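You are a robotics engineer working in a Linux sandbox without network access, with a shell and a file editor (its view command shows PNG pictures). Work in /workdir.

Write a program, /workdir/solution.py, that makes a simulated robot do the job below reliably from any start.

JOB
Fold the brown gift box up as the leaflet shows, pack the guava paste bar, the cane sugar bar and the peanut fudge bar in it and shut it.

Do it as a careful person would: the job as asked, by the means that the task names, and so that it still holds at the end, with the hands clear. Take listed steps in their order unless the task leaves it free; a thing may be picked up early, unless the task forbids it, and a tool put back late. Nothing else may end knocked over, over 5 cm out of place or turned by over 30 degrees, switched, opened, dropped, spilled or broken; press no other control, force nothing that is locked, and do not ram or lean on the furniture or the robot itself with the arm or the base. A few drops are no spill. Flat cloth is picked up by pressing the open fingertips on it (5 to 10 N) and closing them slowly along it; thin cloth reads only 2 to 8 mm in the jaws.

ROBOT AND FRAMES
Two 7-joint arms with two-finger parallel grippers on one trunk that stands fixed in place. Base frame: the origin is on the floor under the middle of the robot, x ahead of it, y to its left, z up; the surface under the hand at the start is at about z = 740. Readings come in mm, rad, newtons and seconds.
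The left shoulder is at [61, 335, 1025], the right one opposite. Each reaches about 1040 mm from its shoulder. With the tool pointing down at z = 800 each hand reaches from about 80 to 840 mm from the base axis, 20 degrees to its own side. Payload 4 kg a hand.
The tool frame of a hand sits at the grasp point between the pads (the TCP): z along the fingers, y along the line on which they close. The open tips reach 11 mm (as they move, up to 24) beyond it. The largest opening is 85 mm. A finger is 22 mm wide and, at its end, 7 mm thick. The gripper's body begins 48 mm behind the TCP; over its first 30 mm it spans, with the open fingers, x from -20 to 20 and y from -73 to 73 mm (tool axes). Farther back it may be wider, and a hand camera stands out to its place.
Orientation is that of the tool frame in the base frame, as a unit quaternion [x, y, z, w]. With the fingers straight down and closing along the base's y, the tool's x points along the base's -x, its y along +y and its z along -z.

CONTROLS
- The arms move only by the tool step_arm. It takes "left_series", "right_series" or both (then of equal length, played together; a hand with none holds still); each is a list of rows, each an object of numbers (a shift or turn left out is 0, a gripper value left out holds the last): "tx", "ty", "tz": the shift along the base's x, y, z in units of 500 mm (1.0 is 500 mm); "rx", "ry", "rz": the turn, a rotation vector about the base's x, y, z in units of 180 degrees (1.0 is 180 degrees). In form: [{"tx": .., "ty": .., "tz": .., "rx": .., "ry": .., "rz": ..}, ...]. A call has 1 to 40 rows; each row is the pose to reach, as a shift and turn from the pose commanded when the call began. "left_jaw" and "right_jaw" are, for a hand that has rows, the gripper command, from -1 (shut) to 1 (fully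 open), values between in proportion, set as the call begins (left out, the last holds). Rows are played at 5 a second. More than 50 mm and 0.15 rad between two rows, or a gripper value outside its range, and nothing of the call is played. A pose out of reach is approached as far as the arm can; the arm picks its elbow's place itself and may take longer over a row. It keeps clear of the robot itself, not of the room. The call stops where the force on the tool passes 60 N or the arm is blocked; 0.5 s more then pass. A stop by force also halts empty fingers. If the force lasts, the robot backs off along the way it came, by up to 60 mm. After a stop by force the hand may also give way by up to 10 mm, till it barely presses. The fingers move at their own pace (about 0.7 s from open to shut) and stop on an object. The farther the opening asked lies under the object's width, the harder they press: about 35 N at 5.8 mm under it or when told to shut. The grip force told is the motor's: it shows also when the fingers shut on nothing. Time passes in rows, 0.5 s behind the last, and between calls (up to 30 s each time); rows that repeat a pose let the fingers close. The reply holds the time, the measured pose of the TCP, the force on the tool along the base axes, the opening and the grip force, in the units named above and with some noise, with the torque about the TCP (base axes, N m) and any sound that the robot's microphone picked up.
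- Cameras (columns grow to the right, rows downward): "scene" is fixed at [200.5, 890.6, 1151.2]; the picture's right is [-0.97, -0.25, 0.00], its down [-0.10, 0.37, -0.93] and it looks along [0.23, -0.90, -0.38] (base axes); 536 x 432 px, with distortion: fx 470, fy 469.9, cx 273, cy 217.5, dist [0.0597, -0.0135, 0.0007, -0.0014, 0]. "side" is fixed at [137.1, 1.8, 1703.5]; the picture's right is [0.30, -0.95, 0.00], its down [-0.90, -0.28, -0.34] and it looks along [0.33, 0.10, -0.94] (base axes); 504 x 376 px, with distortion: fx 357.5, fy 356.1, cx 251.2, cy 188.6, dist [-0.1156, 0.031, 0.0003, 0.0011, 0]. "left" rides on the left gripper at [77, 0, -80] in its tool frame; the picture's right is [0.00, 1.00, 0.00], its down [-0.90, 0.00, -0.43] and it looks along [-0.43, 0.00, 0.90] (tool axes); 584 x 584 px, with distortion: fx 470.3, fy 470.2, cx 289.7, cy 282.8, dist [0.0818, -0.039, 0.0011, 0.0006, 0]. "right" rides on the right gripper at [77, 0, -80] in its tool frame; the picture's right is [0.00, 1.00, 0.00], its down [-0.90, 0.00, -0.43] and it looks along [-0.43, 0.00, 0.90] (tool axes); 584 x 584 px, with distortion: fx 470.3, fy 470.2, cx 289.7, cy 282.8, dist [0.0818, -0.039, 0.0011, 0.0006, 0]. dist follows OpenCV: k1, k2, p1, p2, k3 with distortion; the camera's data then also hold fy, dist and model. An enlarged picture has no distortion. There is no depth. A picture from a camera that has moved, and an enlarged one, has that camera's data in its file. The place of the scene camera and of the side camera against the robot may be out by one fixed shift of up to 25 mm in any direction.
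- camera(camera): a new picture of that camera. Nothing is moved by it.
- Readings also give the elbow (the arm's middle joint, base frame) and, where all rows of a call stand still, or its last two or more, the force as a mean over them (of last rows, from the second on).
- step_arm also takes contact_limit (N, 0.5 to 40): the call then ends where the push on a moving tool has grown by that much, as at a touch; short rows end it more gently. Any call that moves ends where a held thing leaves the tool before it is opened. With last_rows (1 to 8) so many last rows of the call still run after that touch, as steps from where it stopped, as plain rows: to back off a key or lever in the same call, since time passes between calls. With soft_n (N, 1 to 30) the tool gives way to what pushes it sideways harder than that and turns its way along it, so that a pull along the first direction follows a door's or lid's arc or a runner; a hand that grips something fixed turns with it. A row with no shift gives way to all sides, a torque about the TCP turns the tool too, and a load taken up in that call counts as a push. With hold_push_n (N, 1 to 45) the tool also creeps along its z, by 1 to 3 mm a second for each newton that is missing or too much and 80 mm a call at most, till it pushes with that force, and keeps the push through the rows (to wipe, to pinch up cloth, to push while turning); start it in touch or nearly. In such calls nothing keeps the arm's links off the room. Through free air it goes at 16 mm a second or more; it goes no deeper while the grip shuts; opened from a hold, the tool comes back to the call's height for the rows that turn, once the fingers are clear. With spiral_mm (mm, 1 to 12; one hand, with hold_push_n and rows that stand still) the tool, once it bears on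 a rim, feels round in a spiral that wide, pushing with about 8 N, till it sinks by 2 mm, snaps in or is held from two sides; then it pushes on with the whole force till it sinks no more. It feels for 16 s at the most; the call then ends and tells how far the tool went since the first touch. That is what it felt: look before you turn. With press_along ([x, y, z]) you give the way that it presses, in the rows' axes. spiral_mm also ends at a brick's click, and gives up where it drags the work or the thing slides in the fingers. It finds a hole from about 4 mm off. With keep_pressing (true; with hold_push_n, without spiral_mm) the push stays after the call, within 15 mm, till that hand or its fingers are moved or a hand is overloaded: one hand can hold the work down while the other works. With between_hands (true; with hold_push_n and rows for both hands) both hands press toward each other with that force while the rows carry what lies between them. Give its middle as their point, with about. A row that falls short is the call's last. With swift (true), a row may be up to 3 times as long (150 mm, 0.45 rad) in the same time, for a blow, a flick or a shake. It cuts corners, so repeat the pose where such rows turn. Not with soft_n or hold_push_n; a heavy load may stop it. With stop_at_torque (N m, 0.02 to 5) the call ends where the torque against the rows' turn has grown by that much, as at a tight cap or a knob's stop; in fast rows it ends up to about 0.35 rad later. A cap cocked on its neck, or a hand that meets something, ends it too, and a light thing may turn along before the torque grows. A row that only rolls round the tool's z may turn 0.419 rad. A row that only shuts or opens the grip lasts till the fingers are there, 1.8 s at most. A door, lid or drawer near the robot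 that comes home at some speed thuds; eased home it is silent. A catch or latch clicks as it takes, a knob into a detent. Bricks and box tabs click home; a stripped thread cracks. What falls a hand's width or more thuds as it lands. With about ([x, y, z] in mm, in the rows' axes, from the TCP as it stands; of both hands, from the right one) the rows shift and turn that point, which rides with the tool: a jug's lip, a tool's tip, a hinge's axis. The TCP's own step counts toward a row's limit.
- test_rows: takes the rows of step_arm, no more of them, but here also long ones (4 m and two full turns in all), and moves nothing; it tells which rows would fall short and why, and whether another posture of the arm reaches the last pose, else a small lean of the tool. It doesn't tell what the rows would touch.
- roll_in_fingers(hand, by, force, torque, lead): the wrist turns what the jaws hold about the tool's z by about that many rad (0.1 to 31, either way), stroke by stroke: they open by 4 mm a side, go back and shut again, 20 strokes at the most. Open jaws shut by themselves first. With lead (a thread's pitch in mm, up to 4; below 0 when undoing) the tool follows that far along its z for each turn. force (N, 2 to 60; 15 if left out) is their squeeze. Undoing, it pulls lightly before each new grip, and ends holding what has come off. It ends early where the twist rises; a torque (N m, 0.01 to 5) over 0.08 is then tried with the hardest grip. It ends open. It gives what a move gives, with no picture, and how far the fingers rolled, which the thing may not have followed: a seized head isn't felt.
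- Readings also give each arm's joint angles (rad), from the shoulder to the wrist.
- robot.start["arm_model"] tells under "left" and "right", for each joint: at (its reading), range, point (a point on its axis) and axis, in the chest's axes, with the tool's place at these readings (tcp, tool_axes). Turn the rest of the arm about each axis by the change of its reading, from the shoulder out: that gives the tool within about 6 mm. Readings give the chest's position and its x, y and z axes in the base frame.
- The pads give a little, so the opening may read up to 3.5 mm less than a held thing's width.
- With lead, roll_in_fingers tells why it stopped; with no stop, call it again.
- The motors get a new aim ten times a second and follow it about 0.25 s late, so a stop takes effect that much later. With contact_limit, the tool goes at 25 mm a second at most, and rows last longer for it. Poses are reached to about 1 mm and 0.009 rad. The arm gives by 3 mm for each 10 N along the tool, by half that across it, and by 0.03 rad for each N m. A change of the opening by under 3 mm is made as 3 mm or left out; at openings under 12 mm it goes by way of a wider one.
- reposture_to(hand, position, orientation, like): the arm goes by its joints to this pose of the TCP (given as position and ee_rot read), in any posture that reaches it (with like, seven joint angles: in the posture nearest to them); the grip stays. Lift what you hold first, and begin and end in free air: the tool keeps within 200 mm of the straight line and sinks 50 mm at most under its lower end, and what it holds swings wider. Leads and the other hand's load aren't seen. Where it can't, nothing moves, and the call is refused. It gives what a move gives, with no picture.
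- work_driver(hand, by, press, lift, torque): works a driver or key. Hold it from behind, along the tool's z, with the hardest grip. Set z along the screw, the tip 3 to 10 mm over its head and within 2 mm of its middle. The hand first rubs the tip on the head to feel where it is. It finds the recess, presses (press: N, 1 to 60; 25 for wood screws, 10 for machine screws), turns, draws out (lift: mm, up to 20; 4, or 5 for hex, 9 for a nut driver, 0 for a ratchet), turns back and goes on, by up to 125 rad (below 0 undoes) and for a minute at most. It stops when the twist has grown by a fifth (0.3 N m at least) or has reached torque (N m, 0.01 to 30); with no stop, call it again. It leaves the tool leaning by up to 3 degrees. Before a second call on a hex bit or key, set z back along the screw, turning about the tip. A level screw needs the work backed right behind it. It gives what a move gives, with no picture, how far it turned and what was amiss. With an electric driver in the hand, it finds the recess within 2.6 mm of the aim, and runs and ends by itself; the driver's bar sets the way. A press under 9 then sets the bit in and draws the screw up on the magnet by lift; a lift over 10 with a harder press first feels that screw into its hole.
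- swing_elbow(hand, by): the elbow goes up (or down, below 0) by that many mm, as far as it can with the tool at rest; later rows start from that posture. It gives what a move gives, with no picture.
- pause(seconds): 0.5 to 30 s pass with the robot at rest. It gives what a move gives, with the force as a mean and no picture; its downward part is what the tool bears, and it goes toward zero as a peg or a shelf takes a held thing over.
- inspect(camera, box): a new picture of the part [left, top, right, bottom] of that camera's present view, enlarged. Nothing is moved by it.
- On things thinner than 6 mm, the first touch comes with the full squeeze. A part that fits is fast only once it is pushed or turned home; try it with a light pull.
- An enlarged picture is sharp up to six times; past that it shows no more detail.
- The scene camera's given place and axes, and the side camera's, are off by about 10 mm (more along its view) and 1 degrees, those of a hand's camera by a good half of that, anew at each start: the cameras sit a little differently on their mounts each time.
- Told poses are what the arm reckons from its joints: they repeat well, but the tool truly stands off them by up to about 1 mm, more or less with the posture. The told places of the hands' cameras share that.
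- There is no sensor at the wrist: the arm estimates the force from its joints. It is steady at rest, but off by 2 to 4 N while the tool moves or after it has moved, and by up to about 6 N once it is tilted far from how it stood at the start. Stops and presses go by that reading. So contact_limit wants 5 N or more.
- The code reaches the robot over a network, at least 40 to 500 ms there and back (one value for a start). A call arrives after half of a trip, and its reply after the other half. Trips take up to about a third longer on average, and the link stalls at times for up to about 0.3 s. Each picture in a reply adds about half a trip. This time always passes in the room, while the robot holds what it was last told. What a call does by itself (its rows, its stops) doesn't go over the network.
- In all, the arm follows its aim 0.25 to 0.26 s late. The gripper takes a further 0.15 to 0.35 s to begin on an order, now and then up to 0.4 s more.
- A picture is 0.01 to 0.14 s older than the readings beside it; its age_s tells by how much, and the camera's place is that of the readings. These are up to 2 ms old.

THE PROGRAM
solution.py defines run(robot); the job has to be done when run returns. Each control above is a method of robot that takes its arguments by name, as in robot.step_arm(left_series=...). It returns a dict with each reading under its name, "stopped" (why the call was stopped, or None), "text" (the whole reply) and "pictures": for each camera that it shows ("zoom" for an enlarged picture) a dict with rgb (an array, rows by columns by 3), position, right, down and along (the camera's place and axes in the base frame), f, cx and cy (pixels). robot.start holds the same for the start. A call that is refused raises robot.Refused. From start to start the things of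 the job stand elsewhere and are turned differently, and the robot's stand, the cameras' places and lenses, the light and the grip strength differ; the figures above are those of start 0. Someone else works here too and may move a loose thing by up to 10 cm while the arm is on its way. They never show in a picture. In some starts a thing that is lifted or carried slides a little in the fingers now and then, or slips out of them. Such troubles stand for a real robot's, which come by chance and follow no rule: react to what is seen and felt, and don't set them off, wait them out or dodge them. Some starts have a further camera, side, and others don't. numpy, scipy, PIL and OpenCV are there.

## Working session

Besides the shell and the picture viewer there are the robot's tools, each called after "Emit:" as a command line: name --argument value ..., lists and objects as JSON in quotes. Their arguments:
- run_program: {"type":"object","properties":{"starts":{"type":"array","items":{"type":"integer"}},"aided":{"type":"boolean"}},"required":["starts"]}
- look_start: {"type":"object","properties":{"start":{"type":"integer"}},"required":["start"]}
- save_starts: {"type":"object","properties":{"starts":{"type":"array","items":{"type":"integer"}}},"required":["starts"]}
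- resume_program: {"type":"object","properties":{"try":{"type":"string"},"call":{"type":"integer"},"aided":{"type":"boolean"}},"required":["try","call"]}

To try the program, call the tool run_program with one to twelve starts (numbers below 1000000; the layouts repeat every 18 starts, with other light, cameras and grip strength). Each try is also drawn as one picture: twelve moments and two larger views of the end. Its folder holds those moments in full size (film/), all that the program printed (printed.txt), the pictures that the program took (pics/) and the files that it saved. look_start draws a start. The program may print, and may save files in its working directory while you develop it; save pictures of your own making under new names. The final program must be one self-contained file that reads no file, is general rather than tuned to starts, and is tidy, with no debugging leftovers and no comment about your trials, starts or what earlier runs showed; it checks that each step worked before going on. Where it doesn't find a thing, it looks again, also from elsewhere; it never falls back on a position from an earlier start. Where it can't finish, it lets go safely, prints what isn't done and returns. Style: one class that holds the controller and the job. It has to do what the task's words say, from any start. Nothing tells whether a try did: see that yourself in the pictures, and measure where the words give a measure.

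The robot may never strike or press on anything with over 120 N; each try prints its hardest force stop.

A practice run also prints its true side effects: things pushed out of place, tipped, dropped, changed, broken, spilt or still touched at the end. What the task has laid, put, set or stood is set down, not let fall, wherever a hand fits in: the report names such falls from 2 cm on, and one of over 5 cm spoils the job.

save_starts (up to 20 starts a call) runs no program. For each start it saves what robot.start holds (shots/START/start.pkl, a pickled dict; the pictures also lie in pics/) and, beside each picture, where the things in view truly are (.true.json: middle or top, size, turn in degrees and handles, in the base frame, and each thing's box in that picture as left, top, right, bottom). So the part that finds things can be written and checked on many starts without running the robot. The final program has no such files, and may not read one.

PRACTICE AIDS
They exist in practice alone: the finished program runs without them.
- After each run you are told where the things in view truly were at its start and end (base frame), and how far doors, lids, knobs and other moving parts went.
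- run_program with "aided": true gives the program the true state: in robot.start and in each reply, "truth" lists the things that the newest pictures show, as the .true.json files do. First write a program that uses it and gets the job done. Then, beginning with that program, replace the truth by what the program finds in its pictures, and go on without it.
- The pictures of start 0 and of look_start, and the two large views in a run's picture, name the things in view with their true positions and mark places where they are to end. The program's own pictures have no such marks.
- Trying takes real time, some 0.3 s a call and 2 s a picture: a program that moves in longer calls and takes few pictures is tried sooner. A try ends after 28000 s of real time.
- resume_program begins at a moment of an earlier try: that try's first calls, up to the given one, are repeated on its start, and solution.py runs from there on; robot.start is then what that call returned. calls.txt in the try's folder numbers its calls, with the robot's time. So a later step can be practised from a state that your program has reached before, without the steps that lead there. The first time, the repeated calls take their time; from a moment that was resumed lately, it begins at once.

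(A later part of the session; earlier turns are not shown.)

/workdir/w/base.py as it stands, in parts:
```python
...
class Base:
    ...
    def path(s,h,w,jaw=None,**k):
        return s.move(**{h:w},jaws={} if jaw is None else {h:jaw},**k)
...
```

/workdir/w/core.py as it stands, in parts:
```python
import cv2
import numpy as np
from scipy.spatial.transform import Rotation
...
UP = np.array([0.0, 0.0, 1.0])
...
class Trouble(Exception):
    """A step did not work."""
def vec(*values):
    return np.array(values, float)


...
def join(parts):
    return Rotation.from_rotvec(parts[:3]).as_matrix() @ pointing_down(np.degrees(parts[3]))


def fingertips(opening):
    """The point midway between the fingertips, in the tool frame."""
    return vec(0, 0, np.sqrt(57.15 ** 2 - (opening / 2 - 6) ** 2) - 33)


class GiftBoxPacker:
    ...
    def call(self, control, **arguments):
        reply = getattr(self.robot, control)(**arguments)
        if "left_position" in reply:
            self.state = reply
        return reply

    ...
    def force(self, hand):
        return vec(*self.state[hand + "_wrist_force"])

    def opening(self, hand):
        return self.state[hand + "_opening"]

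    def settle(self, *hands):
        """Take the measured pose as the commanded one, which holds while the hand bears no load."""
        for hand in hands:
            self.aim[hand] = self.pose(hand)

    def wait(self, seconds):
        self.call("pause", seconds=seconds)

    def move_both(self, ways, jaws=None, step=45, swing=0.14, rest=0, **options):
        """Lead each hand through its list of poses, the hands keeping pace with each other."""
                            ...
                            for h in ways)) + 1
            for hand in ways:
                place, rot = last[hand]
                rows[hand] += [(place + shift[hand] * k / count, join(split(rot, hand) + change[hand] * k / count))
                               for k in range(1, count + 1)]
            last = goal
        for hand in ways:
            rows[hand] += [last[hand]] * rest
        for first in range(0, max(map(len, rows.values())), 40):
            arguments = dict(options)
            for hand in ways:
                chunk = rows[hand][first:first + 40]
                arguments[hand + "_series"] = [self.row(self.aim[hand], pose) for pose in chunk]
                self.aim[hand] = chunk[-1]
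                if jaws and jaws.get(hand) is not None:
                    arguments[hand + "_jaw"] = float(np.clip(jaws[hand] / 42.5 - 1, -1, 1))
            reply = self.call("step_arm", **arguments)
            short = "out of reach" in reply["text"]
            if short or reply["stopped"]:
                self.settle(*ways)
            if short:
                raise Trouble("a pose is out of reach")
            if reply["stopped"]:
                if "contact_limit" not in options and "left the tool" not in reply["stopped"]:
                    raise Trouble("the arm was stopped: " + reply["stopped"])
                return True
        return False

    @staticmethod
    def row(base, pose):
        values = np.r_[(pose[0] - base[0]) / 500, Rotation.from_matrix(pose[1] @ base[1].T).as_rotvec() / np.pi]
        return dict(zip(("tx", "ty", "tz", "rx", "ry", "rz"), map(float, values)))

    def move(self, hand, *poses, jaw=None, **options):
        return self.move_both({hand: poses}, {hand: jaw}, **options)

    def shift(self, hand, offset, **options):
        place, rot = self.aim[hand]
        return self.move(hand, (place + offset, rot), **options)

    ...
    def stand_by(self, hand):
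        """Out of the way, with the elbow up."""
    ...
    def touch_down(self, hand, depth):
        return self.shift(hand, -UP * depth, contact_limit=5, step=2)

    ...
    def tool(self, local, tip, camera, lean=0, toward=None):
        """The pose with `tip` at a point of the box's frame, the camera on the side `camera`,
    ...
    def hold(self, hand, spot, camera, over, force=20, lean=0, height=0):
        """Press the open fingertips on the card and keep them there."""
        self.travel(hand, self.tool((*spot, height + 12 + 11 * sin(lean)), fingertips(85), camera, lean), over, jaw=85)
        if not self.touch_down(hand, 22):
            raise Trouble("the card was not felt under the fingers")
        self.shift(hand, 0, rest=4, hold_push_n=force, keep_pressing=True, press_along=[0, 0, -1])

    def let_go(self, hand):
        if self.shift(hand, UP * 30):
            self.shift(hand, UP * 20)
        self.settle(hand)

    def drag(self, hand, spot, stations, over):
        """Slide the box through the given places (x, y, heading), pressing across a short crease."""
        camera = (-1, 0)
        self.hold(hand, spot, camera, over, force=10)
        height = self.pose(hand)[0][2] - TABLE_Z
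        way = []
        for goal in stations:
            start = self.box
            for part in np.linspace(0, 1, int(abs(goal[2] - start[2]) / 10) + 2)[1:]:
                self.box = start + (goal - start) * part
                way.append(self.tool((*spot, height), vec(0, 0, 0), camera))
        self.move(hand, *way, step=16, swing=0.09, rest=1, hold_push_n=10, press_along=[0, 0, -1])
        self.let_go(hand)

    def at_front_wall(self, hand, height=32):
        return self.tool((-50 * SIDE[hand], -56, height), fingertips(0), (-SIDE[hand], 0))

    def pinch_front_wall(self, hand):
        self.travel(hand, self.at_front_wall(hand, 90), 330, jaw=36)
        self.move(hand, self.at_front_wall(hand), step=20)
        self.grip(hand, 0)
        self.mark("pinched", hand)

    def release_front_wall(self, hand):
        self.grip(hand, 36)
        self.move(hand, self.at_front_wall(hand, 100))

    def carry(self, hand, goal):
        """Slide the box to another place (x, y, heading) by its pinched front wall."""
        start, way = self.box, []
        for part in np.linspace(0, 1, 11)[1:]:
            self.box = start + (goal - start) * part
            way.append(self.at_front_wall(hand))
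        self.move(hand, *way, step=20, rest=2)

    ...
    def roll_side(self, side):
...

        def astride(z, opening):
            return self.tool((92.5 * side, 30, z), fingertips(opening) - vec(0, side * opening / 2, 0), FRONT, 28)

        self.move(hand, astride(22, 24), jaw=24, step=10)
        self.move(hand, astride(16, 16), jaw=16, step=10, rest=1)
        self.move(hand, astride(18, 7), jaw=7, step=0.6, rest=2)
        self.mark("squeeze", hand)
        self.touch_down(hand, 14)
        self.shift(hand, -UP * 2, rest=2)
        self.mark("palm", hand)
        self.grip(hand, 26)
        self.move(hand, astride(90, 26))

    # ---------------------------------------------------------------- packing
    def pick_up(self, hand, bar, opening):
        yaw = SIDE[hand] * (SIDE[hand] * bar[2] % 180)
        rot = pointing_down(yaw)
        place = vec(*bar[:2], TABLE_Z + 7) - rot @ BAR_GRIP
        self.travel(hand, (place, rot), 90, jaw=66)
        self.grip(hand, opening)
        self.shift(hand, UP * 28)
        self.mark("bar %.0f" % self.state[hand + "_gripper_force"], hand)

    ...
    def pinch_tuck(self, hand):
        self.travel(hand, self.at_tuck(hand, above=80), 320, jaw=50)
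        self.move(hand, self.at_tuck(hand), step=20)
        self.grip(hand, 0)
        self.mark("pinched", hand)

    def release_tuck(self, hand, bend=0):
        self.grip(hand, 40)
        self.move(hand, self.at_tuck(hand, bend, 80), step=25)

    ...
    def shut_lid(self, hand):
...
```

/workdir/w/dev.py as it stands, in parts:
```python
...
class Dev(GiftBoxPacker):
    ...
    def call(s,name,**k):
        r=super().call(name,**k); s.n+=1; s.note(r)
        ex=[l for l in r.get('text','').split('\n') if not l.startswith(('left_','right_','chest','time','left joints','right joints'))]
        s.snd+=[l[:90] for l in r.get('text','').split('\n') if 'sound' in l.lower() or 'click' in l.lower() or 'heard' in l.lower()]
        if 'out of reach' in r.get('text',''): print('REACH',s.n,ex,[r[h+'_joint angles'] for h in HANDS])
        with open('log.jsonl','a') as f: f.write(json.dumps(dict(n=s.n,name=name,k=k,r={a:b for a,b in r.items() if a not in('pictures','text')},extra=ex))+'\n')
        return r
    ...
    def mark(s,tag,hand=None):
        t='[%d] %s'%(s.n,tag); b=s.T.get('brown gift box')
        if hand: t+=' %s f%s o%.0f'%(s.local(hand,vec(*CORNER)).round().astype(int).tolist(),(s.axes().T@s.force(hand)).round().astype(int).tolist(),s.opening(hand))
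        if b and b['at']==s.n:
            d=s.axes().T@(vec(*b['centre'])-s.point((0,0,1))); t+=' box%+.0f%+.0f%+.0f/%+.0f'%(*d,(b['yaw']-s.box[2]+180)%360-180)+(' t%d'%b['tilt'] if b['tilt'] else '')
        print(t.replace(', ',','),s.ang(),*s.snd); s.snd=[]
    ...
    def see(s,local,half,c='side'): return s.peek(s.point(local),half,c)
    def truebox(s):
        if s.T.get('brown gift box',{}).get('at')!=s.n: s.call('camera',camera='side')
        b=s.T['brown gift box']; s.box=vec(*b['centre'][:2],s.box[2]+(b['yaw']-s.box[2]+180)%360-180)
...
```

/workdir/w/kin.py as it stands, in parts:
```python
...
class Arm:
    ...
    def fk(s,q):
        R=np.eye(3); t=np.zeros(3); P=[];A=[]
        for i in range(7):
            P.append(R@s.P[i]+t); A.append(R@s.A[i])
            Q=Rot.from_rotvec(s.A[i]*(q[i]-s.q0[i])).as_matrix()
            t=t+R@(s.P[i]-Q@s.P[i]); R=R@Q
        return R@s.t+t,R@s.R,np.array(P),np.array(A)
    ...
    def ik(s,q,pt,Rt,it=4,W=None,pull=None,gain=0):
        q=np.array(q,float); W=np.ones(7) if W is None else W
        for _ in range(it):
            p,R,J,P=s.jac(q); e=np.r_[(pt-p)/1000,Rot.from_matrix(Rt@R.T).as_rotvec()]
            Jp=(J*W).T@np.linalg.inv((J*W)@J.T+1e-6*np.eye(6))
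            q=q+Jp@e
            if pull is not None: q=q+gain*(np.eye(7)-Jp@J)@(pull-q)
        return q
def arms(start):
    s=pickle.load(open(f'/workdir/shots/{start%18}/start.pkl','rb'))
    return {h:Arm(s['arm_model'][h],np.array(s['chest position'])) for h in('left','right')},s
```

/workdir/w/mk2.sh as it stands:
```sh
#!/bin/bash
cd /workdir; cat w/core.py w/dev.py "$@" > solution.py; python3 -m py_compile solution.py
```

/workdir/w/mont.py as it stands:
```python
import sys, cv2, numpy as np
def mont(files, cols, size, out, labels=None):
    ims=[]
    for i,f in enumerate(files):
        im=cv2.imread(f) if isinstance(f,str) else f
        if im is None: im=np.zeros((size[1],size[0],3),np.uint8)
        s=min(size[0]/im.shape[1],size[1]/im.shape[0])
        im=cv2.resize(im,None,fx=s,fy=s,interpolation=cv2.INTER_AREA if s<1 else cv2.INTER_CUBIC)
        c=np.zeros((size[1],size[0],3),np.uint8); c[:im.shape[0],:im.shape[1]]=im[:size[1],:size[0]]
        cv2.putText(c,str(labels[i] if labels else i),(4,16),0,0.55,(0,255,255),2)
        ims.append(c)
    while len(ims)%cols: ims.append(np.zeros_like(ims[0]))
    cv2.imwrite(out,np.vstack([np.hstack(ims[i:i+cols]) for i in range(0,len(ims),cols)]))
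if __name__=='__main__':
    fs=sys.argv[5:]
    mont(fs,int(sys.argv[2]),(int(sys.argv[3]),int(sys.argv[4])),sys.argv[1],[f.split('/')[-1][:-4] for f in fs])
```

```bash
cd /workdir
python3 - <<'E'
import re
s=open('/workdir/w/core.py').read()
old=s[s.index("        for first in range(0, max(map(len, rows.values())), 40):"):s.index("    @staticmethod\n    def row")]
new='''        for first in range(0, max(map(len, rows.values())), 40):
            arguments = dict(options)
            for hand in ways:
                chunk = rows[hand][first:first + 40]
                arguments[hand + "_series"] = [self.row(self.aim[hand], pose) for pose in chunk]
                self.aim[hand] = chunk[-1]
                if jaws and jaws.get(hand) is not None:
                    arguments[hand + "_jaw"] = float(np.clip(jaws[hand] / 42.5 - 1, -1, 1))
            reply = self.call("step_arm", **arguments)
            short, stopped = "out of reach" in reply["text"], reply["stopped"]
            if short or stopped:
                self.settle(*ways)
            if short:
                raise Trouble("a pose is out of reach")
            if stopped and "left the tool" in stopped:
                done = first + int(re.search(r"row (\\d+)", reply["text"]).group(1)) - 1
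                return self.move_both({hand: rows[hand][done:] or rows[hand][-1:] for hand in ways}, jaws, step, swing, **options)
            if stopped and "contact_limit" not in options:
                raise Trouble("the arm was stopped: " + stopped)
            if stopped:
                return True
        return False

'''
s=s.replace(old,new).replace("import cv2\n","import re\n\nimport cv2\n")
s=s.replace('''        if self.shift(hand, UP * 30):
            self.shift(hand, UP * 20)
''','''        self.shift(hand, UP * 30)
''')
s=s.replace('''        self.touch_down(hand, 14)
        self.mark("home", hand)
        self.shift(hand, -UP * 2, rest=10)
        self.mark("home", hand)
        self.let_go(hand)
        self.mark("free", hand)''','''        self.let_go(hand)
        self.mark("free", hand)
        self.move(hand, self.tool((15, -40, 84), fingertips(0), (1, 0)), jaw=0, rest=2)
        self.touch_down(hand, 26)
        self.mark("home", hand)
        self.shift(hand, -UP * 2, rest=10)
        self.mark("home", hand)
        self.let_go(hand)
        self.mark("free", hand)''')
open('/workdir/w/core.py','w').write(s)
d=open('/workdir/w/dev.py').read()
d=d.replace("if 'sound' in l.lower() or","if 'leant' in l or 'sound' in l.lower() or")
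open('/workdir/w/dev.py','w').write(d)
E
grep -h "left the tool" runs/*/log.jsonl | python3 -c "
import sys,json
for l in sys.stdin:
    d=json.loads(l); print(d['r']['stopped'],'|',d['extra'][-1][:100])" | sort | uniq -c | head
cat > w/f7.py <<'E'
def run(robot):
    s=Dev(robot)
    try:
        s.box=vec(440,-90,-90); s.truebox(); s.release_tuck('right'); s.move('right',s.at_front_wall('right',270)); s.pinch_front_wall('right'); s.carry('right',vec(430,-50,22)); s.release_front_wall('right'); s.stand_by('right'); s.truebox()
        s.hold('left',(-97,0),(-1,0),260,force=12,lean=22,height=60); s.mark('held','left'); s.pinch_tuck('right'); s.see((0,0,130),110,'side')
        s.shut_lid('right'); s.let_go('left'); s.stand_by('right'); s.stand_by('left'); s.wait(10); s.see((0,0,30),130); s.mark('end'); s.see((0,0,30),110,'scene')
    except Trouble as e: print('TROUBLE',s.n,e)
E
w/mk2.sh w/f7.py
```

```text
      3 stopped in row 1 (left hand): the held thing left the tool; the commanded pose is now the measured one | stopped in row 1 (left hand): the held thing left the tool; the commanded pose is now the measured o
      1 stopped in row 1 (right hand): the held thing left the tool; the commanded pose is now the measured one | stopped in row 1 (right hand): the held thing left the tool; the commanded pose is now the measured 
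      1 stopped in row 11 (left hand): the held thing left the tool; the commanded pose is now the measured one | stopped in row 11 (left hand): the held thing left the tool; the commanded pose is now the measured 
      1 stopped in row 11 (right hand): the held thing left the tool; the commanded pose is now the measured one | stopped in row 11 (right hand): the held thing left the tool; the commanded pose is now the measured
      1 stopped in row 2 (right hand): the held thing left the tool; the commanded pose is now the measured one | stopped in row 2 (right hand): the held thing left the tool; the commanded pose is now the measured 
      1 stopped in row 3 (right hand): the held thing left the tool; the commanded pose is now the measured one | stopped in row 3 (right hand): the held thing left the tool; the commanded pose is now the measured 
      1 stopped in row 5 (right hand): the held thing left the tool; the commanded pose is now the measured one | stopped in row 5 (right hand): the held thing left the tool; the commanded pose is now the measured 
```

Emit:
resume_program --try "038_start12" --call 299 --aided true

```text
start 12: the program ran to its end; ended at 894 s after 26 calls; force stops 0; side effects: sweets box left side is still touched; sweets box left roll is still touched; picture: runs/041_start12/film.png
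truly, at the start (base frame, mm): brown gift box middle [348.0, 34.0, 741.0], turned -86.0 degrees; guava paste bar middle [618.0, 421.0, 748.0], turned 15.0 degrees; brown gift box inside top [352.0, 35.0, 742.0], turned -86.0 degrees; cane sugar bar middle [454.0, 324.0, 748.0], turned 163.0 degrees; peanut fudge bar middle [565.0, -152.0, 748.0], turned 93.0 degrees; brown gift box right back ear middle [443.0, -72.0, 741.0], turned to 0.0 degrees (shut 90.0, open 0.0); brown gift box back wall middle [436.0, 41.0, 741.0], turned to -0.0 degrees (shut 90.0, open 0.0); brown gift box right lid wing middle [532.0, -58.0, 741.0], turned to 0.0 degrees (shut 90.0, open 0.0); brown gift box lid middle [523.0, 48.0, 741.0], turned to -0.0 degrees (shut 90.0, open 0.0); brown gift box right outer wall middle [358.0, -88.0, 741.0], turned to -0.0 degrees (shut 90.0, open 0.0); brown gift box right wall top middle [360.0, -123.0, 741.0], turned to 0.0 degrees (shut 90.0, open 0.0); brown gift box right inner wall middle [363.0, -156.0, 741.0], turned to 0.0 degrees (shut 90.0, open 0.0); brown gift box tuck flap middle [606.0, 54.0, 741.0], turned to -0.0 degrees (shut 90.0, open 0.0); brown gift box left back ear middle [426.0, 154.0, 741.0], turned to 0.0 degrees (shut 90.0, open 0.0); brown gift box left lid wing middle [515.0, 154.0, 741.0], turned to 0.0 degrees (shut 90.0, open 0.0); brown gift box right front ear middle [271.0, -85.0, 741.0], turned to -0.0 degrees (shut 90.0, open 0.0)
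truly, at the end (base frame, mm): brown gift box middle [429.0, -50.0, 741.0], turned 23.0 degrees; guava paste bar middle [474.0, -30.0, 750.0], turned 112.0 degrees; brown gift box inside top [428.0, -47.0, 742.0], turned 23.0 degrees; cane sugar bar middle [381.0, -68.0, 750.0], turned 111.0 degrees; peanut fudge bar middle [427.0, -48.0, 750.0], turned 112.0 degrees; brown gift box left wall top middle [348.0, -84.0, 805.0], turned to 88.0 degrees (shut 90.0, open 0.0); brown gift box left outer wall middle [345.0, -85.0, 773.0], turned to 90.4 degrees (shut 90.0, open 0.0); brown gift box left lid wing middle [342.0, -50.0, 861.0], turned to 94.6 degrees (shut 90.0, open 0.0); brown gift box tuck flap middle [416.0, -19.0, 929.0], turned to 62.2 degrees (shut 90.0, open 0.0); brown gift box lid middle [407.0, 3.0, 860.0], turned to -0.5 degrees (shut 90.0, open 0.0); brown gift box front wall middle [451.0, -102.0, 773.0], turned to 90.0 degrees (shut 90.0, open 0.0); brown gift box back wall middle [407.0, 2.0, 773.0], turned to 89.4 degrees (shut 90.0, open 0.0); brown gift box right lid wing middle [490.0, 12.0, 861.0], turned to 94.4 degrees (shut 90.0, open 0.0); brown gift box right wall top middle [511.0, -16.0, 805.0], turned to 88.7 degrees (shut 90.0, open 0.0); brown gift box right inner wall middle [508.0, -17.0, 774.0], turned to 90.7 degrees (shut 90.0, open 0.0); brown gift box right outer wall middle [513.0, -15.0, 773.0], turned to 89.6 degrees (shut 90.0, open 0.0)
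truly, parts that move: brown gift box right back ear turns from 90 (shut) to 0 (open) degrees: 0 at the start, 0 to 89.5 on the way, 89.5 at the end; brown gift box back wall turns from 90 (shut) to 0 (open) degrees: -0 at the start, -0 to 89.9 on the way, 89.4 at the end; brown gift box right lid wing turns from 90 (shut) to 0 (open) degrees: 0 at the start, 0 to 94.6 on the way, 94.4 at the end; brown gift box lid turns from 90 (shut) to 0 (open) degrees: -0 at the start, -3 to -0 on the way, -0.5 at the end; brown gift box right outer wall turns from 90 (shut) to 0 (open) degrees: -0 at the start, -0 to 89.6 on the way, 89.6 at the end; brown gift box right wall top turns from 90 (shut) to 0 (open) degrees: 0 at the start, 0 to 88.7 on the way, 88.7 at the end; brown gift box right inner wall turns from 90 (shut) to 0 (open) degrees: 0 at the start, 0 to 90.7 on the way, 90.7 at the end; brown gift box tuck flap turns from 90 (shut) to 0 (open) degrees: -0 at the start, -0 to 104.8 on the way, 62.2 at the end
[7] pinched [39,-56,32] f[0,0,-1] o2 box+0+0+0/+0 bw=90 fw=90 lfe=90 liw=92 llw=95? lwt=88? rbe=90 rfe=90 riw=91 rlw=95 row=90 rwt=89
[15] held [-82,0,55] f[-1,0,12] o86 box+0+0+0/+0 low=90
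[18] pinched [9,59,197] f[1,-1,0] o2 box+0+0+0/+0 lid=-1 tf=1
[22] tuck [9,47,171] f[0,1,0] o2 box+0+1+0/+1 bw=88 lid=-3 tf=105
[23] tuck [9,38,183] f[0,1,-1] o2 box+0+1+0/+1 bw=89 lid=-0 tf=71
[25] released [9,-16,203] f[-1,3,-1] o40 box+0+1+0/+1 tf=62
REACH 26 ['right hand out of reach, approached as far as the arm can: row 10 (row 10: the arm would meet the other arm; short by 12.0 mm and 0.035 rad)'] [[0.801, 0.885, -0.717, 1.651, 1.059, 1.148, 0.761], [0.447, 0.576, -0.642, 1.405, 0.403, 1.323, -0.745]]
TROUBLE 26 a pose is out of reach
```

```bash
cd /workdir; cat >> w/kin.py <<'E'
def segdist(a,b,c,d):
    t=np.linspace(0,1,25)[:,None]; P=a+t*(b-a); v=d-c; u=np.clip((P-c)@v/(v@v),0,1)[:,None]
    return np.linalg.norm(P-(c+u*v),axis=1).min()
def links(arm,q):
    p,R,P,A=arm.fk(q)
    return dict(upper=(P[1],P[3]),fore=(P[3],P[5]),wrist=(P[5],P[6]),grip=(P[6],p-R[:,2]*60),cam=(p+R@[40,0,-100],p+R@[85,0,-90]))
def clear(A,ql,qr):
    L=links(A['left'],ql); R=links(A['right'],qr)
    return sorted((round(segdist(*L[a],*R[b])),a,b) for a in L for b in R)
E
python3 - <<'E'
import sys,json,glob; sys.path.insert(0,'/workdir/w')
from kin import *
A,s=arms(12)
for run in ('041','040','038','034','032'):
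  best=[]
  for l in open(glob.glob(f'/workdir/runs/{run}*/log.jsonl')[0]):
    d=json.loads(l); r=d['r']
    if 'left_position' not in r: continue
    c=clear(A,r['left_joint angles'],r['right_joint angles'])
    best.append((c[0],c[1],d['n'],r['left_elbow'],r['right_elbow']))
  for b in sorted(best)[:3]: print(run,b)
E
```

```text
041 ((120, 'fore', 'fore'), (120, 'fore', 'wrist'), 26, [289.9, 103.0, 1293.9], [267.1, -237.9, 1380.1])
041 ((151, 'fore', 'fore'), (153, 'fore', 'wrist'), 18, [289.9, 103.1, 1295.0], [271.0, -240.9, 1378.1])
041 ((151, 'fore', 'fore'), (154, 'fore', 'wrist'), 17, [289.9, 103.1, 1295.0], [271.0, -240.9, 1378.1])
040 ((131, 'grip', 'grip'), (158, 'wrist', 'grip'), 38, [247.8, 181.9, 1371.0], [349.2, -250.8, 1320.1])
040 ((132, 'grip', 'grip'), (159, 'wrist', 'grip'), 36, [247.8, 181.9, 1371.0], [350.8, -251.0, 1318.0])
040 ((132, 'grip', 'grip'), (159, 'wrist', 'grip'), 37, [247.8, 181.9, 1371.0], [350.0, -251.1, 1320.0])
038 ((167, 'grip', 'grip'), (190, 'cam', 'grip'), 71, [399.0, 485.9, 1218.8], [253.7, -265.1, 1393.0])
038 ((168, 'grip', 'grip'), (191, 'grip', 'cam'), 55, [298.0, 164.0, 1329.2], [300.9, -651.0, 1152.1])
038 ((169, 'grip', 'grip'), (192, 'cam', 'grip'), 72, [399.0, 485.9, 1218.8], [253.7, -265.1, 1393.0])
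034 ((125, 'grip', 'cam'), (132, 'fore', 'fore'), 20, [277.1, 201.9, 1362.0], [363.1, -291.0, 1313.9])
034 ((128, 'cam', 'grip'), (136, 'fore', 'wrist'), 48, [359.1, 292.0, 1318.0], [253.9, -177.0, 1365.2])
034 ((131, 'cam', 'grip'), (131, 'grip', 'grip'), 49, [252.0, 158.9, 1357.1], [253.9, -176.1, 1365.2])
032 ((125, 'grip', 'cam'), (132, 'wrist', 'cam'), 72, [271.9, 198.8, 1362.8], [355.0, -292.1, 1323.0])
032 ((129, 'cam', 'grip'), (136, 'cam', 'wrist'), 101, [358.1, 300.9, 1321.0], [251.8, -174.9, 1366.0])
032 ((130, 'grip', 'cam'), (137, 'wrist', 'cam'), 73, [273.0, 199.3, 1362.9], [354.0, -295.9, 1324.1])
```

```bash
cd /workdir; cat > w/mock.py <<'E'
"""kinematic stand-in for the robot: min-norm IK, records margins"""
import sys,json; sys.path.insert(0,'/workdir/w')
from kin import *
HANDS=('left','right')
QS={'left':[-0.127,0.159,0.016,1.641,-0.007,1.34,-1.422],'right':[-0.19,0.162,-0.059,1.635,0.009,1.342,-1.443]}
class Mock:
    class Refused(Exception): pass
    def __init__(s,start=12):
        s.A,st=arms(start); s.q={h:np.array(QS[h]) for h in HANDS}; s.open={h:85 for h in HANDS}; s.log=[]; s.tag=''; s.t=0
        s.start=dict(s.reply(),pictures={})
    def reply(s,stopped=None):
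        r=dict(stopped=stopped,text='',time=s.t)
        for h in HANDS:
            p,R,P,_=s.A[h].fk(s.q[h]); r.update({h+'_position':p,h+'_ee_rot':Rot.from_matrix(R).as_quat(),h+'_wrist_force':[0,0,0],h+'_opening':s.open[h],h+'_gripper_force':3,h+'_joint angles':s.q[h],h+'_elbow':P[3]})
        return r
    def rec(s,hs):
        c=clear(s.A,s.q['left'],s.q['right'])
        for h in hs:
            a=s.A[h]; q=s.q[h]; p,R,P,_=a.fk(q); m=np.minimum(q-a.lim[:,0],a.lim[:,1]-q)
            s.log.append(dict(tag=s.tag,h=h,margin=m.min(),j=int(m.argmin())+1,elbow=P[3][2],wrist=P[5],clear=c[0],armclear=next(x for x in c if x[1] in('upper','fore','wrist') and x[2] in('upper','fore','wrist')),q=q.copy(),P=P,p=p,R=R))
    def step_arm(s,**k):
        hs=[h for h in HANDS if h+'_series' in k]; base={h:s.A[h].fk(s.q[h])[:2] for h in hs}; n=len(k[hs[0]+'_series'])
        if 'contact_limit' in k: n=max(1,int(n*0.55))
        for h in hs:
            if h+'_jaw' in k: s.open[h]=max(2,(k[h+'_jaw']+1)*42.5)
        for i in range(n):
            for h in hs:
                r=k[h+'_series'][i]; p=base[h][0]+500*np.array([r['tx'],r['ty'],r['tz']]); R=Rot.from_rotvec(np.pi*np.array([r['rx'],r['ry'],r['rz']])).as_matrix()@base[h][1]
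                p0,R0=s.A[h].fk(s.q[h])[:2]
                s.q[h]=s.A[h].ik(s.q[h],(p+p0)/2,Rot.from_rotvec(Rot.from_matrix(R@R0.T).as_rotvec()/2).as_matrix()@R0,it=1); s.q[h]=s.A[h].ik(s.q[h],p,R,it=2)
            if i%2==0 or i==n-1: s.rec(hs)
        s.t+=n*0.2+0.5
        return s.reply('touch' if 'contact_limit' in k else None)
    def pause(s,seconds): s.t+=seconds; return s.reply()
    def reposture_to(s,hand,position,orientation,like):
        a=s.A[hand]; R=Rot.from_quat(orientation).as_matrix(); best=None
        for j7 in (-2.5,-1.2,0,1.2,2.5):
            q=np.array(like,float); q[6]=j7; q=a.ik(q,np.array(position,float),R,it=25,pull=np.r_[like[:6],q[6]],gain=0.0)
            for _ in range(15): q=a.ik(q,np.array(position,float),R,it=1,pull=np.array(like,float),gain=0.3)
            q=a.ik(q,np.array(position,float),R,it=4)
            if (q>a.lim[:,0]).all() and (q<a.lim[:,1]).all() and (best is None or np.linalg.norm(q-like)<np.linalg.norm(best-like)): best=q
        s.q[hand]=best; s.t+=3; return s.reply()
    def summary(s,by_tag=False):
        out=[]
        for tag in (list(dict.fromkeys(l['tag'] for l in s.log)) if by_tag else [None]):
            L=[l for l in s.log if tag is None or l['tag']==tag]
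            m=min(L,key=lambda l:l['margin']); c=min(L,key=lambda l:l['clear']); ac=min(L,key=lambda l:l['armclear']); w=min(L,key=lambda l:l['wrist'][0] if abs(l['wrist'][1])<250 else 999)
            out.append('%s margin %.2f(%s%d) elbow %.0f clear %s arms %s wristX %.0f..%.0f'%(tag or '',m['margin'],m['h'][0],m['j'],min(l['elbow'] for l in L),c['clear'],ac['armclear'][0],w['wrist'][0],max(l['wrist'][0] for l in L)))
        return '\n'.join(out)
E
cat > w/t4.py <<'E'
import sys; sys.path.insert(0,'w')
from core import *; from mock import *
class P(GiftBoxPacker):
    def mark(s,*a): pass
for X in (420,550):
 for Y in (-20,30,80):
  for head in (10,25,40):
    m=Mock(); p=P(m); p.box=vec(X,Y,head)
    p.hold('left',(-97,0),(-1,0),260,force=12,lean=22,height=60); p.pinch_tuck('right'); p.shut_lid('right')
    print(X,Y,head,m.summary())
E
time python3 w/t4.py
```

```text
420 -20 10  margin 0.28(r2) elbow 888 clear (131, 'grip', 'grip') arms 133 wristX 206..497
420 -20 25  margin 0.45(r2) elbow 956 clear (82, 'fore', 'fore') arms 82 wristX 223..577
420 -20 40  margin 0.47(l6) elbow 990 clear (38, 'fore', 'fore') arms 38 wristX 254..647
420 30 10  margin 0.20(r2) elbow 856 clear (131, 'grip', 'grip') arms 138 wristX 206..497
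420 30 25  margin 0.38(r2) elbow 927 clear (86, 'fore', 'fore') arms 86 wristX 223..577
420 30 40  margin 0.47(r6) elbow 969 clear (37, 'fore', 'fore') arms 37 wristX 254..647
420 80 10  margin 0.14(r2) elbow 835 clear (131, 'grip', 'grip') arms 140 wristX 206..497
420 80 25  margin 0.33(r2) elbow 907 clear (90, 'fore', 'fore') arms 90 wristX 223..577
420 80 40  margin 0.37(r6) elbow 953 clear (40, 'fore', 'fore') arms 40 wristX 254..647
550 -20 10  margin 0.24(r6) elbow 939 clear (129, 'fore', 'fore') arms 129 wristX 336..627
550 -20 25  margin 0.29(r6) elbow 969 clear (102, 'fore', 'fore') arms 102 wristX 353..707
550 -20 40  margin 0.11(r6) elbow 955 clear (81, 'fore', 'fore') arms 81 wristX 384..777
550 30 10  margin -1.50(r4) elbow 884 clear (1, 'wrist', 'fore') arms 1 wristX 336..627
550 30 25  margin 0.12(r6) elbow 959 clear (88, 'fore', 'fore') arms 88 wristX 353..707
550 30 40  margin 0.12(r6) elbow 945 clear (65, 'fore', 'fore') arms 65 wristX 384..777
550 80 10  margin -30.60(r7) elbow 730 clear (28, 'fore', 'fore') arms 28 wristX 62..572
550 80 25  margin 0.01(r4) elbow 922 clear (74, 'fore', 'fore') arms 74 wristX 353..702
550 80 40  margin 0.08(r6) elbow 949 clear (39, 'fore', 'fore') arms 39 wristX 384..757
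real	0m8.627s
user	0m8.005s
sys	0m0.165s
```

```bash
cd /workdir; python3 - <<'E'
s=open('w/mock.py').read()
s=s.replace("    def summary(","""    def swing_elbow(s,hand,by):
        a=s.A[hand]; q=s.q[hand]; p,R,P,_=a.fk(q); goal=P[3][2]+by
        for _ in range(200):
            J=a.jac(q)[2]; n=np.linalg.svd(J)[2][-1]; z=a.fk(q)[2][3][2]
            if abs(z-goal)<3: break
            c=[a.ik(q+sg*0.02*n,p,R,it=2) for sg in (1,-1)]; e=[abs(a.fk(x)[2][3][2]-goal) for x in c]
            if min(e)>=abs(z-goal): break
            q=c[int(np.argmin(e))]
        s.q[hand]=q; s.rec([hand]); return s.reply()
    def summary(""")
open('w/mock.py','w').write(s)
E
cat > w/t4.py <<'E'
import sys; sys.path.insert(0,'w')
from core import *; from mock import *
class P(GiftBoxPacker):
    def mark(s,*a): pass
for X in (400,470,550):
 for Y in (-140,-90,-40):
  for head in (-5,5,15):
    m=Mock(); p=P(m); p.box=vec(X,Y,head)
    p.hold('left',(-97,0),(-1,0),260,force=12,lean=22,height=60); p.pinch_tuck('right'); p.shut_lid('right')
    print(X,Y,head,m.summary(),m.reply()['left_elbow'].round())
E
time python3 w/t4.py
```

```text
400 -140 -5  margin 0.31(r4) elbow 942 clear (131, 'grip', 'grip') arms 161 wristX 184..429 [ 260.   98. 1314.]
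400 -140 5  margin 0.42(r4) elbow 996 clear (131, 'grip', 'grip') arms 140 wristX 184..449 [ 265.   78. 1293.]
400 -140 15  margin 0.49(l6) elbow 1029 clear (112, 'fore', 'fore') arms 112 wristX 190..504 [ 267.   58. 1270.]
400 -90 -5  margin 0.22(r2) elbow 863 clear (131, 'grip', 'grip') arms 161 wristX 184..429 [ 248.  124. 1340.]
400 -90 5  margin 0.37(r2) elbow 924 clear (131, 'grip', 'grip') arms 140 wristX 184..449 [ 259.  105. 1320.]
400 -90 15  margin 0.49(r2) elbow 974 clear (106, 'fore', 'fore') arms 106 wristX 190..505 [ 268.   87. 1299.]
400 -40 -5  margin 0.10(r2) elbow 819 clear (131, 'grip', 'grip') arms 161 wristX 184..429 [ 230.  147. 1364.]
400 -40 5  margin 0.23(r2) elbow 869 clear (131, 'grip', 'grip') arms 145 wristX 184..449 [ 247.  131. 1345.]
400 -40 15  margin 0.37(r2) elbow 923 clear (109, 'fore', 'fore') arms 109 wristX 190..505 [ 261.  114. 1325.]
470 -140 -5  margin 0.39(r2) elbow 931 clear (131, 'grip', 'grip') arms 161 wristX 254..495 [ 292.  117. 1304.]
470 -140 5  margin 0.51(r2) elbow 981 clear (131, 'grip', 'grip') arms 157 wristX 254..519 [ 294.   95. 1283.]
470 -140 15  margin 0.51(l6) elbow 1010 clear (131, 'grip', 'grip') arms 134 wristX 260..575 [ 295.   73. 1261.]
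470 -90 -5  margin 0.26(r2) elbow 879 clear (131, 'grip', 'grip') arms 161 wristX 254..495 [ 282.  144. 1330.]
470 -90 5  margin 0.40(r2) elbow 936 clear (131, 'grip', 'grip') arms 154 wristX 254..519 [ 290.  124. 1310.]
470 -90 15  margin 0.50(r2) elbow 977 clear (127, 'fore', 'fore') arms 127 wristX 260..575 [ 297.  104. 1289.]
470 -40 -5  margin 0.16(r2) elbow 841 clear (131, 'grip', 'grip') arms 161 wristX 254..495 [ 266.  167. 1354.]
470 -40 5  margin 0.30(r2) elbow 896 clear (131, 'grip', 'grip') arms 153 wristX 254..519 [ 280.  150. 1335.]
470 -40 15  margin 0.42(r2) elbow 944 clear (124, 'fore', 'fore') arms 124 wristX 260..575 [ 292.  133. 1316.]
550 -140 -5  margin 0.41(r2) elbow 941 clear (131, 'grip', 'grip') arms 161 wristX 334..575 [ 327.  135. 1285.]
550 -140 5  margin 0.48(r6) elbow 978 clear (131, 'grip', 'grip') arms 160 wristX 334..599 [ 326.  110. 1265.]
550 -140 15  margin 0.49(r6) elbow 995 clear (131, 'grip', 'grip') arms 146 wristX 340..655 [ 323.   84. 1243.]
550 -90 -5  margin 0.33(r2) elbow 906 clear (131, 'grip', 'grip') arms 161 wristX 334..575 [ 321.  164. 1310.]
550 -90 5  margin 0.43(r6) elbow 953 clear (131, 'grip', 'grip') arms 152 wristX 334..599 [ 325.  141. 1292.]
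550 -90 15  margin 0.44(r6) elbow 978 clear (131, 'grip', 'grip') arms 134 wristX 340..655 [ 328.  118. 1271.]
550 -40 -5  margin 0.25(r2) elbow 875 clear (131, 'grip', 'grip') arms 161 wristX 334..575 [ 309.  190. 1334.]
550 -40 5  margin 0.37(r6) elbow 928 clear (131, 'grip', 'grip') arms 143 wristX 334..599 [ 318.  170. 1317.]
550 -40 15  margin 0.38(r6) elbow 961 clear (124, 'fore', 'fore') arms 124 wristX 340..655 [ 325.  150. 1297.]
real	0m12.424s
user	0m11.736s
sys	0m0.177s
```

```bash
cd /workdir; sed -i 's/vec(430,-50,22)/vec(430,-150,0)/' w/f7.py; w/mk2.sh w/f7.py
```

```text
(no output)
```

Emit:
resume_program --try "038_start12" --call 299 --aided true

```text
start 12: the program ran to its end; ended at 944 s after 52 calls; force stops 0; side effects: none; picture: runs/042_start12/film.png
truly, at the start (base frame, mm): brown gift box middle [348.0, 34.0, 741.0], turned -86.0 degrees; guava paste bar middle [618.0, 421.0, 748.0], turned 15.0 degrees; brown gift box inside top [352.0, 35.0, 742.0], turned -86.0 degrees; cane sugar bar middle [454.0, 324.0, 748.0], turned 163.0 degrees; peanut fudge bar middle [565.0, -152.0, 748.0], turned 93.0 degrees; brown gift box right back ear middle [443.0, -72.0, 741.0], turned to 0.0 degrees (shut 90.0, open 0.0); brown gift box back wall middle [436.0, 41.0, 741.0], turned to -0.0 degrees (shut 90.0, open 0.0); brown gift box right lid wing middle [532.0, -58.0, 741.0], turned to 0.0 degrees (shut 90.0, open 0.0); brown gift box lid middle [523.0, 48.0, 741.0], turned to -0.0 degrees (shut 90.0, open 0.0); brown gift box right outer wall middle [358.0, -88.0, 741.0], turned to -0.0 degrees (shut 90.0, open 0.0); brown gift box right wall top middle [360.0, -123.0, 741.0], turned to 0.0 degrees (shut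 90.0, open 0.0); brown gift box right inner wall middle [363.0, -156.0, 741.0], turned to 0.0 degrees (shut 90.0, open 0.0); brown gift box tuck flap middle [606.0, 54.0, 741.0], turned to -0.0 degrees (shut 90.0, open 0.0); brown gift box left back ear middle [426.0, 154.0, 741.0], turned to 0.0 degrees (shut 90.0, open 0.0); brown gift box left lid wing middle [515.0, 154.0, 741.0], turned to 0.0 degrees (shut 90.0, open 0.0); brown gift box right front ear middle [271.0, -85.0, 741.0], turned to -0.0 degrees (shut 90.0, open 0.0)
truly, at the end (base frame, mm): brown gift box middle [429.0, -150.0, 741.0], turned 1.0 degrees; guava paste bar middle [478.0, -148.0, 750.0], turned 91.0 degrees; brown gift box inside top [429.0, -146.0, 742.0], turned 1.0 degrees; cane sugar bar middle [377.0, -149.0, 750.0], turned 89.0 degrees; peanut fudge bar middle [428.0, -147.0, 750.0], turned 90.0 degrees; brown gift box front wall middle [430.0, -206.0, 773.0], turned to 89.3 degrees (shut 90.0, open 0.0); brown gift box tuck flap middle [430.0, -204.0, 772.0], turned to 88.5 degrees (shut 90.0, open 0.0); brown gift box lid middle [429.0, -150.0, 803.0], turned to 91.1 degrees (shut 90.0, open 0.0); brown gift box left wall top middle [340.0, -152.0, 805.0], turned to 88.0 degrees (shut 90.0, open 0.0); brown gift box right wall top middle [518.0, -149.0, 805.0], turned to 88.7 degrees (shut 90.0, open 0.0); brown gift box right front ear middle [518.0, -180.0, 772.0], turned to 89.5 degrees (shut 90.0, open 0.0); brown gift box left lid wing middle [348.0, -152.0, 779.0], turned to 94.6 degrees (shut 90.0, open 0.0); brown gift box right lid wing middle [509.0, -149.0, 779.0], turned to 94.4 degrees (shut 90.0, open 0.0); brown gift box left inner wall middle [343.0, -151.0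, 774.0], turned to 91.7 degrees (shut 90.0, open 0.0); brown gift box right inner wall middle [515.0, -149.0, 774.0], turned to 90.7 degrees (shut 90.0, open 0.0); brown gift box left outer wall middle [338.0, -152.0, 773.0], turned to 89.6 degrees (shut 90.0, open 0.0)
truly, parts that move: brown gift box right back ear turns from 90 (shut) to 0 (open) degrees: 0 at the start, 0 to 89.5 on the way, 89.5 at the end; brown gift box back wall turns from 90 (shut) to 0 (open) degrees: -0 at the start, -0 to 91.2 on the way, 91 at the end; brown gift box right lid wing turns from 90 (shut) to 0 (open) degrees: 0 at the start, 0 to 94.6 on the way, 94.4 at the end; brown gift box lid turns from 90 (shut) to 0 (open) degrees: -0 at the start, -2.7 to 91.1 on the way, 91.1 at the end; brown gift box right outer wall turns from 90 (shut) to 0 (open) degrees: -0 at the start, -0 to 89.6 on the way, 89.6 at the end; brown gift box right wall top turns from 90 (shut) to 0 (open) degrees: 0 at the start, 0 to 88.7 on the way, 88.7 at the end; brown gift box right inner wall turns from 90 (shut) to 0 (open) degrees: 0 at the start, 0 to 90.7 on the way, 90.7 at the end; brown gift box tuck flap turns from 90 (shut) to 0 (open) degrees: -0 at the start, -0 to 125.7 on the way, 88.5 at the end
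[7] pinched [39,-56,32] f[-1,0,0] o2 box+0+0+0/+0 bw=90 fw=90 lfe=90 liw=92 llw=95? lwt=88? rbe=90 rfe=90 riw=91 rlw=95 row=90 rwt=89
[16] held [-81,0,56] f[0,-1,12] o86 box+0+0+0/+0 low=90
[19] pinched [9,59,197] f[0,0,-2] o2 box+0+0+0/+0 lid=-1
[23] tuck [9,47,171] f[1,1,1] o2 box+0+1+0/+1 bw=88 lbe=90 lid=-3 tf=104
[24] tuck [10,39,183] f[2,2,-2] o2 box+0+1+0/+1 bw=89 lid=-0 tf=71
[26] released [9,-16,202] f[0,2,-1] o40 box+0+1+0/+1 tf=62
[28] comb [-11,46,171] f[1,1,0] o60 box+0+1+0/+1 lid=2 tf=76
[29] comb [-11,43,148] f[1,1,1] o60 box+0+1+0/+1 lid=4 tf=108
[30] vee [-11,39,144] f[-1,0,1] o38 box+0+1+0/+1 tf=126
[31] lid [-11,8,136] f[0,2,0] o39 box+0+1+0/+1 bw=91 lid=21 tf=115
[32] lid [-11,-16,110] f[0,0,0] o39 box+0+1+0/+1 lid=45 tf=116
[33] lid [-11,-21,99] f[0,2,0] o38 box+0+1+0/+1 lid=53
[34] lid [-11,-26,88] f[1,1,0] o39 box+0+1+0/+1 lid=61
[35] lid [-11,-31,85] f[-1,1,1] o39 box+0+1+0/+1 lid=67 tf=105
[36] lid [-10,-35,79] f[0,1,-2] o38 box+0+1+0/+1 lid=76 tf=101
[37] lid [-11,-36,70] f[-1,1,1] o38 box+0+1+0/+1 lid=85 tf=95
[38] free [-11,-36,101] f[0,-1,-2] o38 box+0+1+0/+1 
[40] home [4,-40,63] f[0,0,0] o0 box+0+1+0/+1 lid=91 tf=88
[41] home [4,-40,63] f[-1,0,4] o0 box+0+1+0/+1 
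[42] free [4,-41,91] f[1,1,-2] o0 box+0+1+0/+1 
[50] end box+0+1+0/+1
```

```bash
cd /workdir
ls runs/042*/pics; python3 w/mont.py /tmp/m.png 2 500 420 $(ls runs/042*/pics/*zoom.png | tail -2)
```

```text
378_side.json
378_side.png
379_zoom.json
379_zoom.png
408_side.json
408_side.png
409_zoom.json
409_zoom.png
410_scene.json
410_scene.png
411_zoom.json
411_zoom.png
```

View /tmp/m.png

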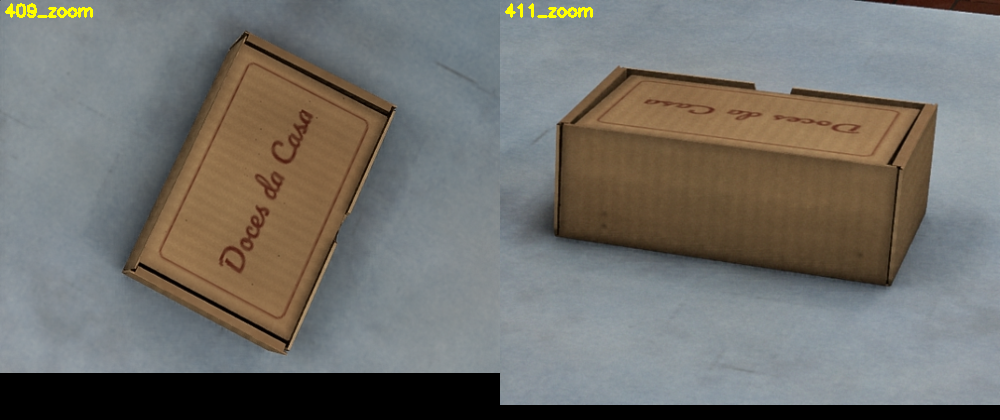

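Emit:
save_starts --starts '[900,901,902,903,904,905,906,907,908,909,910,911,912,913,914,915,916,917]'

```text
shots/900: start.pkl, pics/000_scene.true.json, pics/000_right.true.json, pics/000_left.true.json, pics/000_side.true.json
shots/901: start.pkl, pics/000_scene.true.json, pics/000_right.true.json, pics/000_left.true.json, pics/000_side.true.json
shots/902: start.pkl, pics/000_scene.true.json, pics/000_right.true.json, pics/000_left.true.json, pics/000_side.true.json
shots/903: start.pkl, pics/000_scene.true.json, pics/000_right.true.json, pics/000_left.true.json, pics/000_side.true.json
shots/904: start.pkl, pics/000_scene.true.json, pics/000_right.true.json, pics/000_left.true.json, pics/000_side.true.json
shots/905: start.pkl, pics/000_scene.true.json, pics/000_right.true.json, pics/000_left.true.json, pics/000_side.true.json
shots/906: start.pkl, pics/000_scene.true.json, pics/000_right.true.json, pics/000_left.true.json, pics/000_side.true.json
shots/907: start.pkl, pics/000_scene.true.json, pics/000_right.true.json, pics/000_left.true.json, pics/000_side.true.json
shots/908: start.pkl, pics/000_scene.true.json, pics/000_right.true.json, pics/000_left.true.json, pics/000_side.true.json
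shots/909: start.pkl, pics/000_scene.true.json, pics/000_right.true.json, pics/000_left.true.json, pics/000_side.true.json
shots/910: start.pkl, pics/000_scene.true.json, pics/000_right.true.json, pics/000_left.true.json, pics/000_side.true.json
shots/911: start.pkl, pics/000_scene.true.json, pics/000_right.true.json, pics/000_left.true.json, pics/000_side.true.json
shots/912: start.pkl, pics/000_scene.true.json, pics/000_right.true.json, pics/000_left.true.json, pics/000_side.true.json
shots/913: start.pkl, pics/000_scene.true.json, pics/000_right.true.json, pics/000_left.true.json, pics/000_side.true.json
shots/914: start.pkl, pics/000_scene.true.json, pics/000_right.true.json, pics/000_left.true.json, pics/000_side.true.json
shots/915: start.pkl, pics/000_scene.true.json, pics/000_right.true.json, pics/000_left.true.json, pics/000_side.true.json
shots/916: start.pkl, pics/000_scene.true.json, pics/000_right.true.json, pics/000_left.true.json, pics/000_side.true.json
shots/917: start.pkl, pics/000_scene.true.json, pics/000_right.true.json, pics/000_left.true.json, pics/000_side.true.json
```

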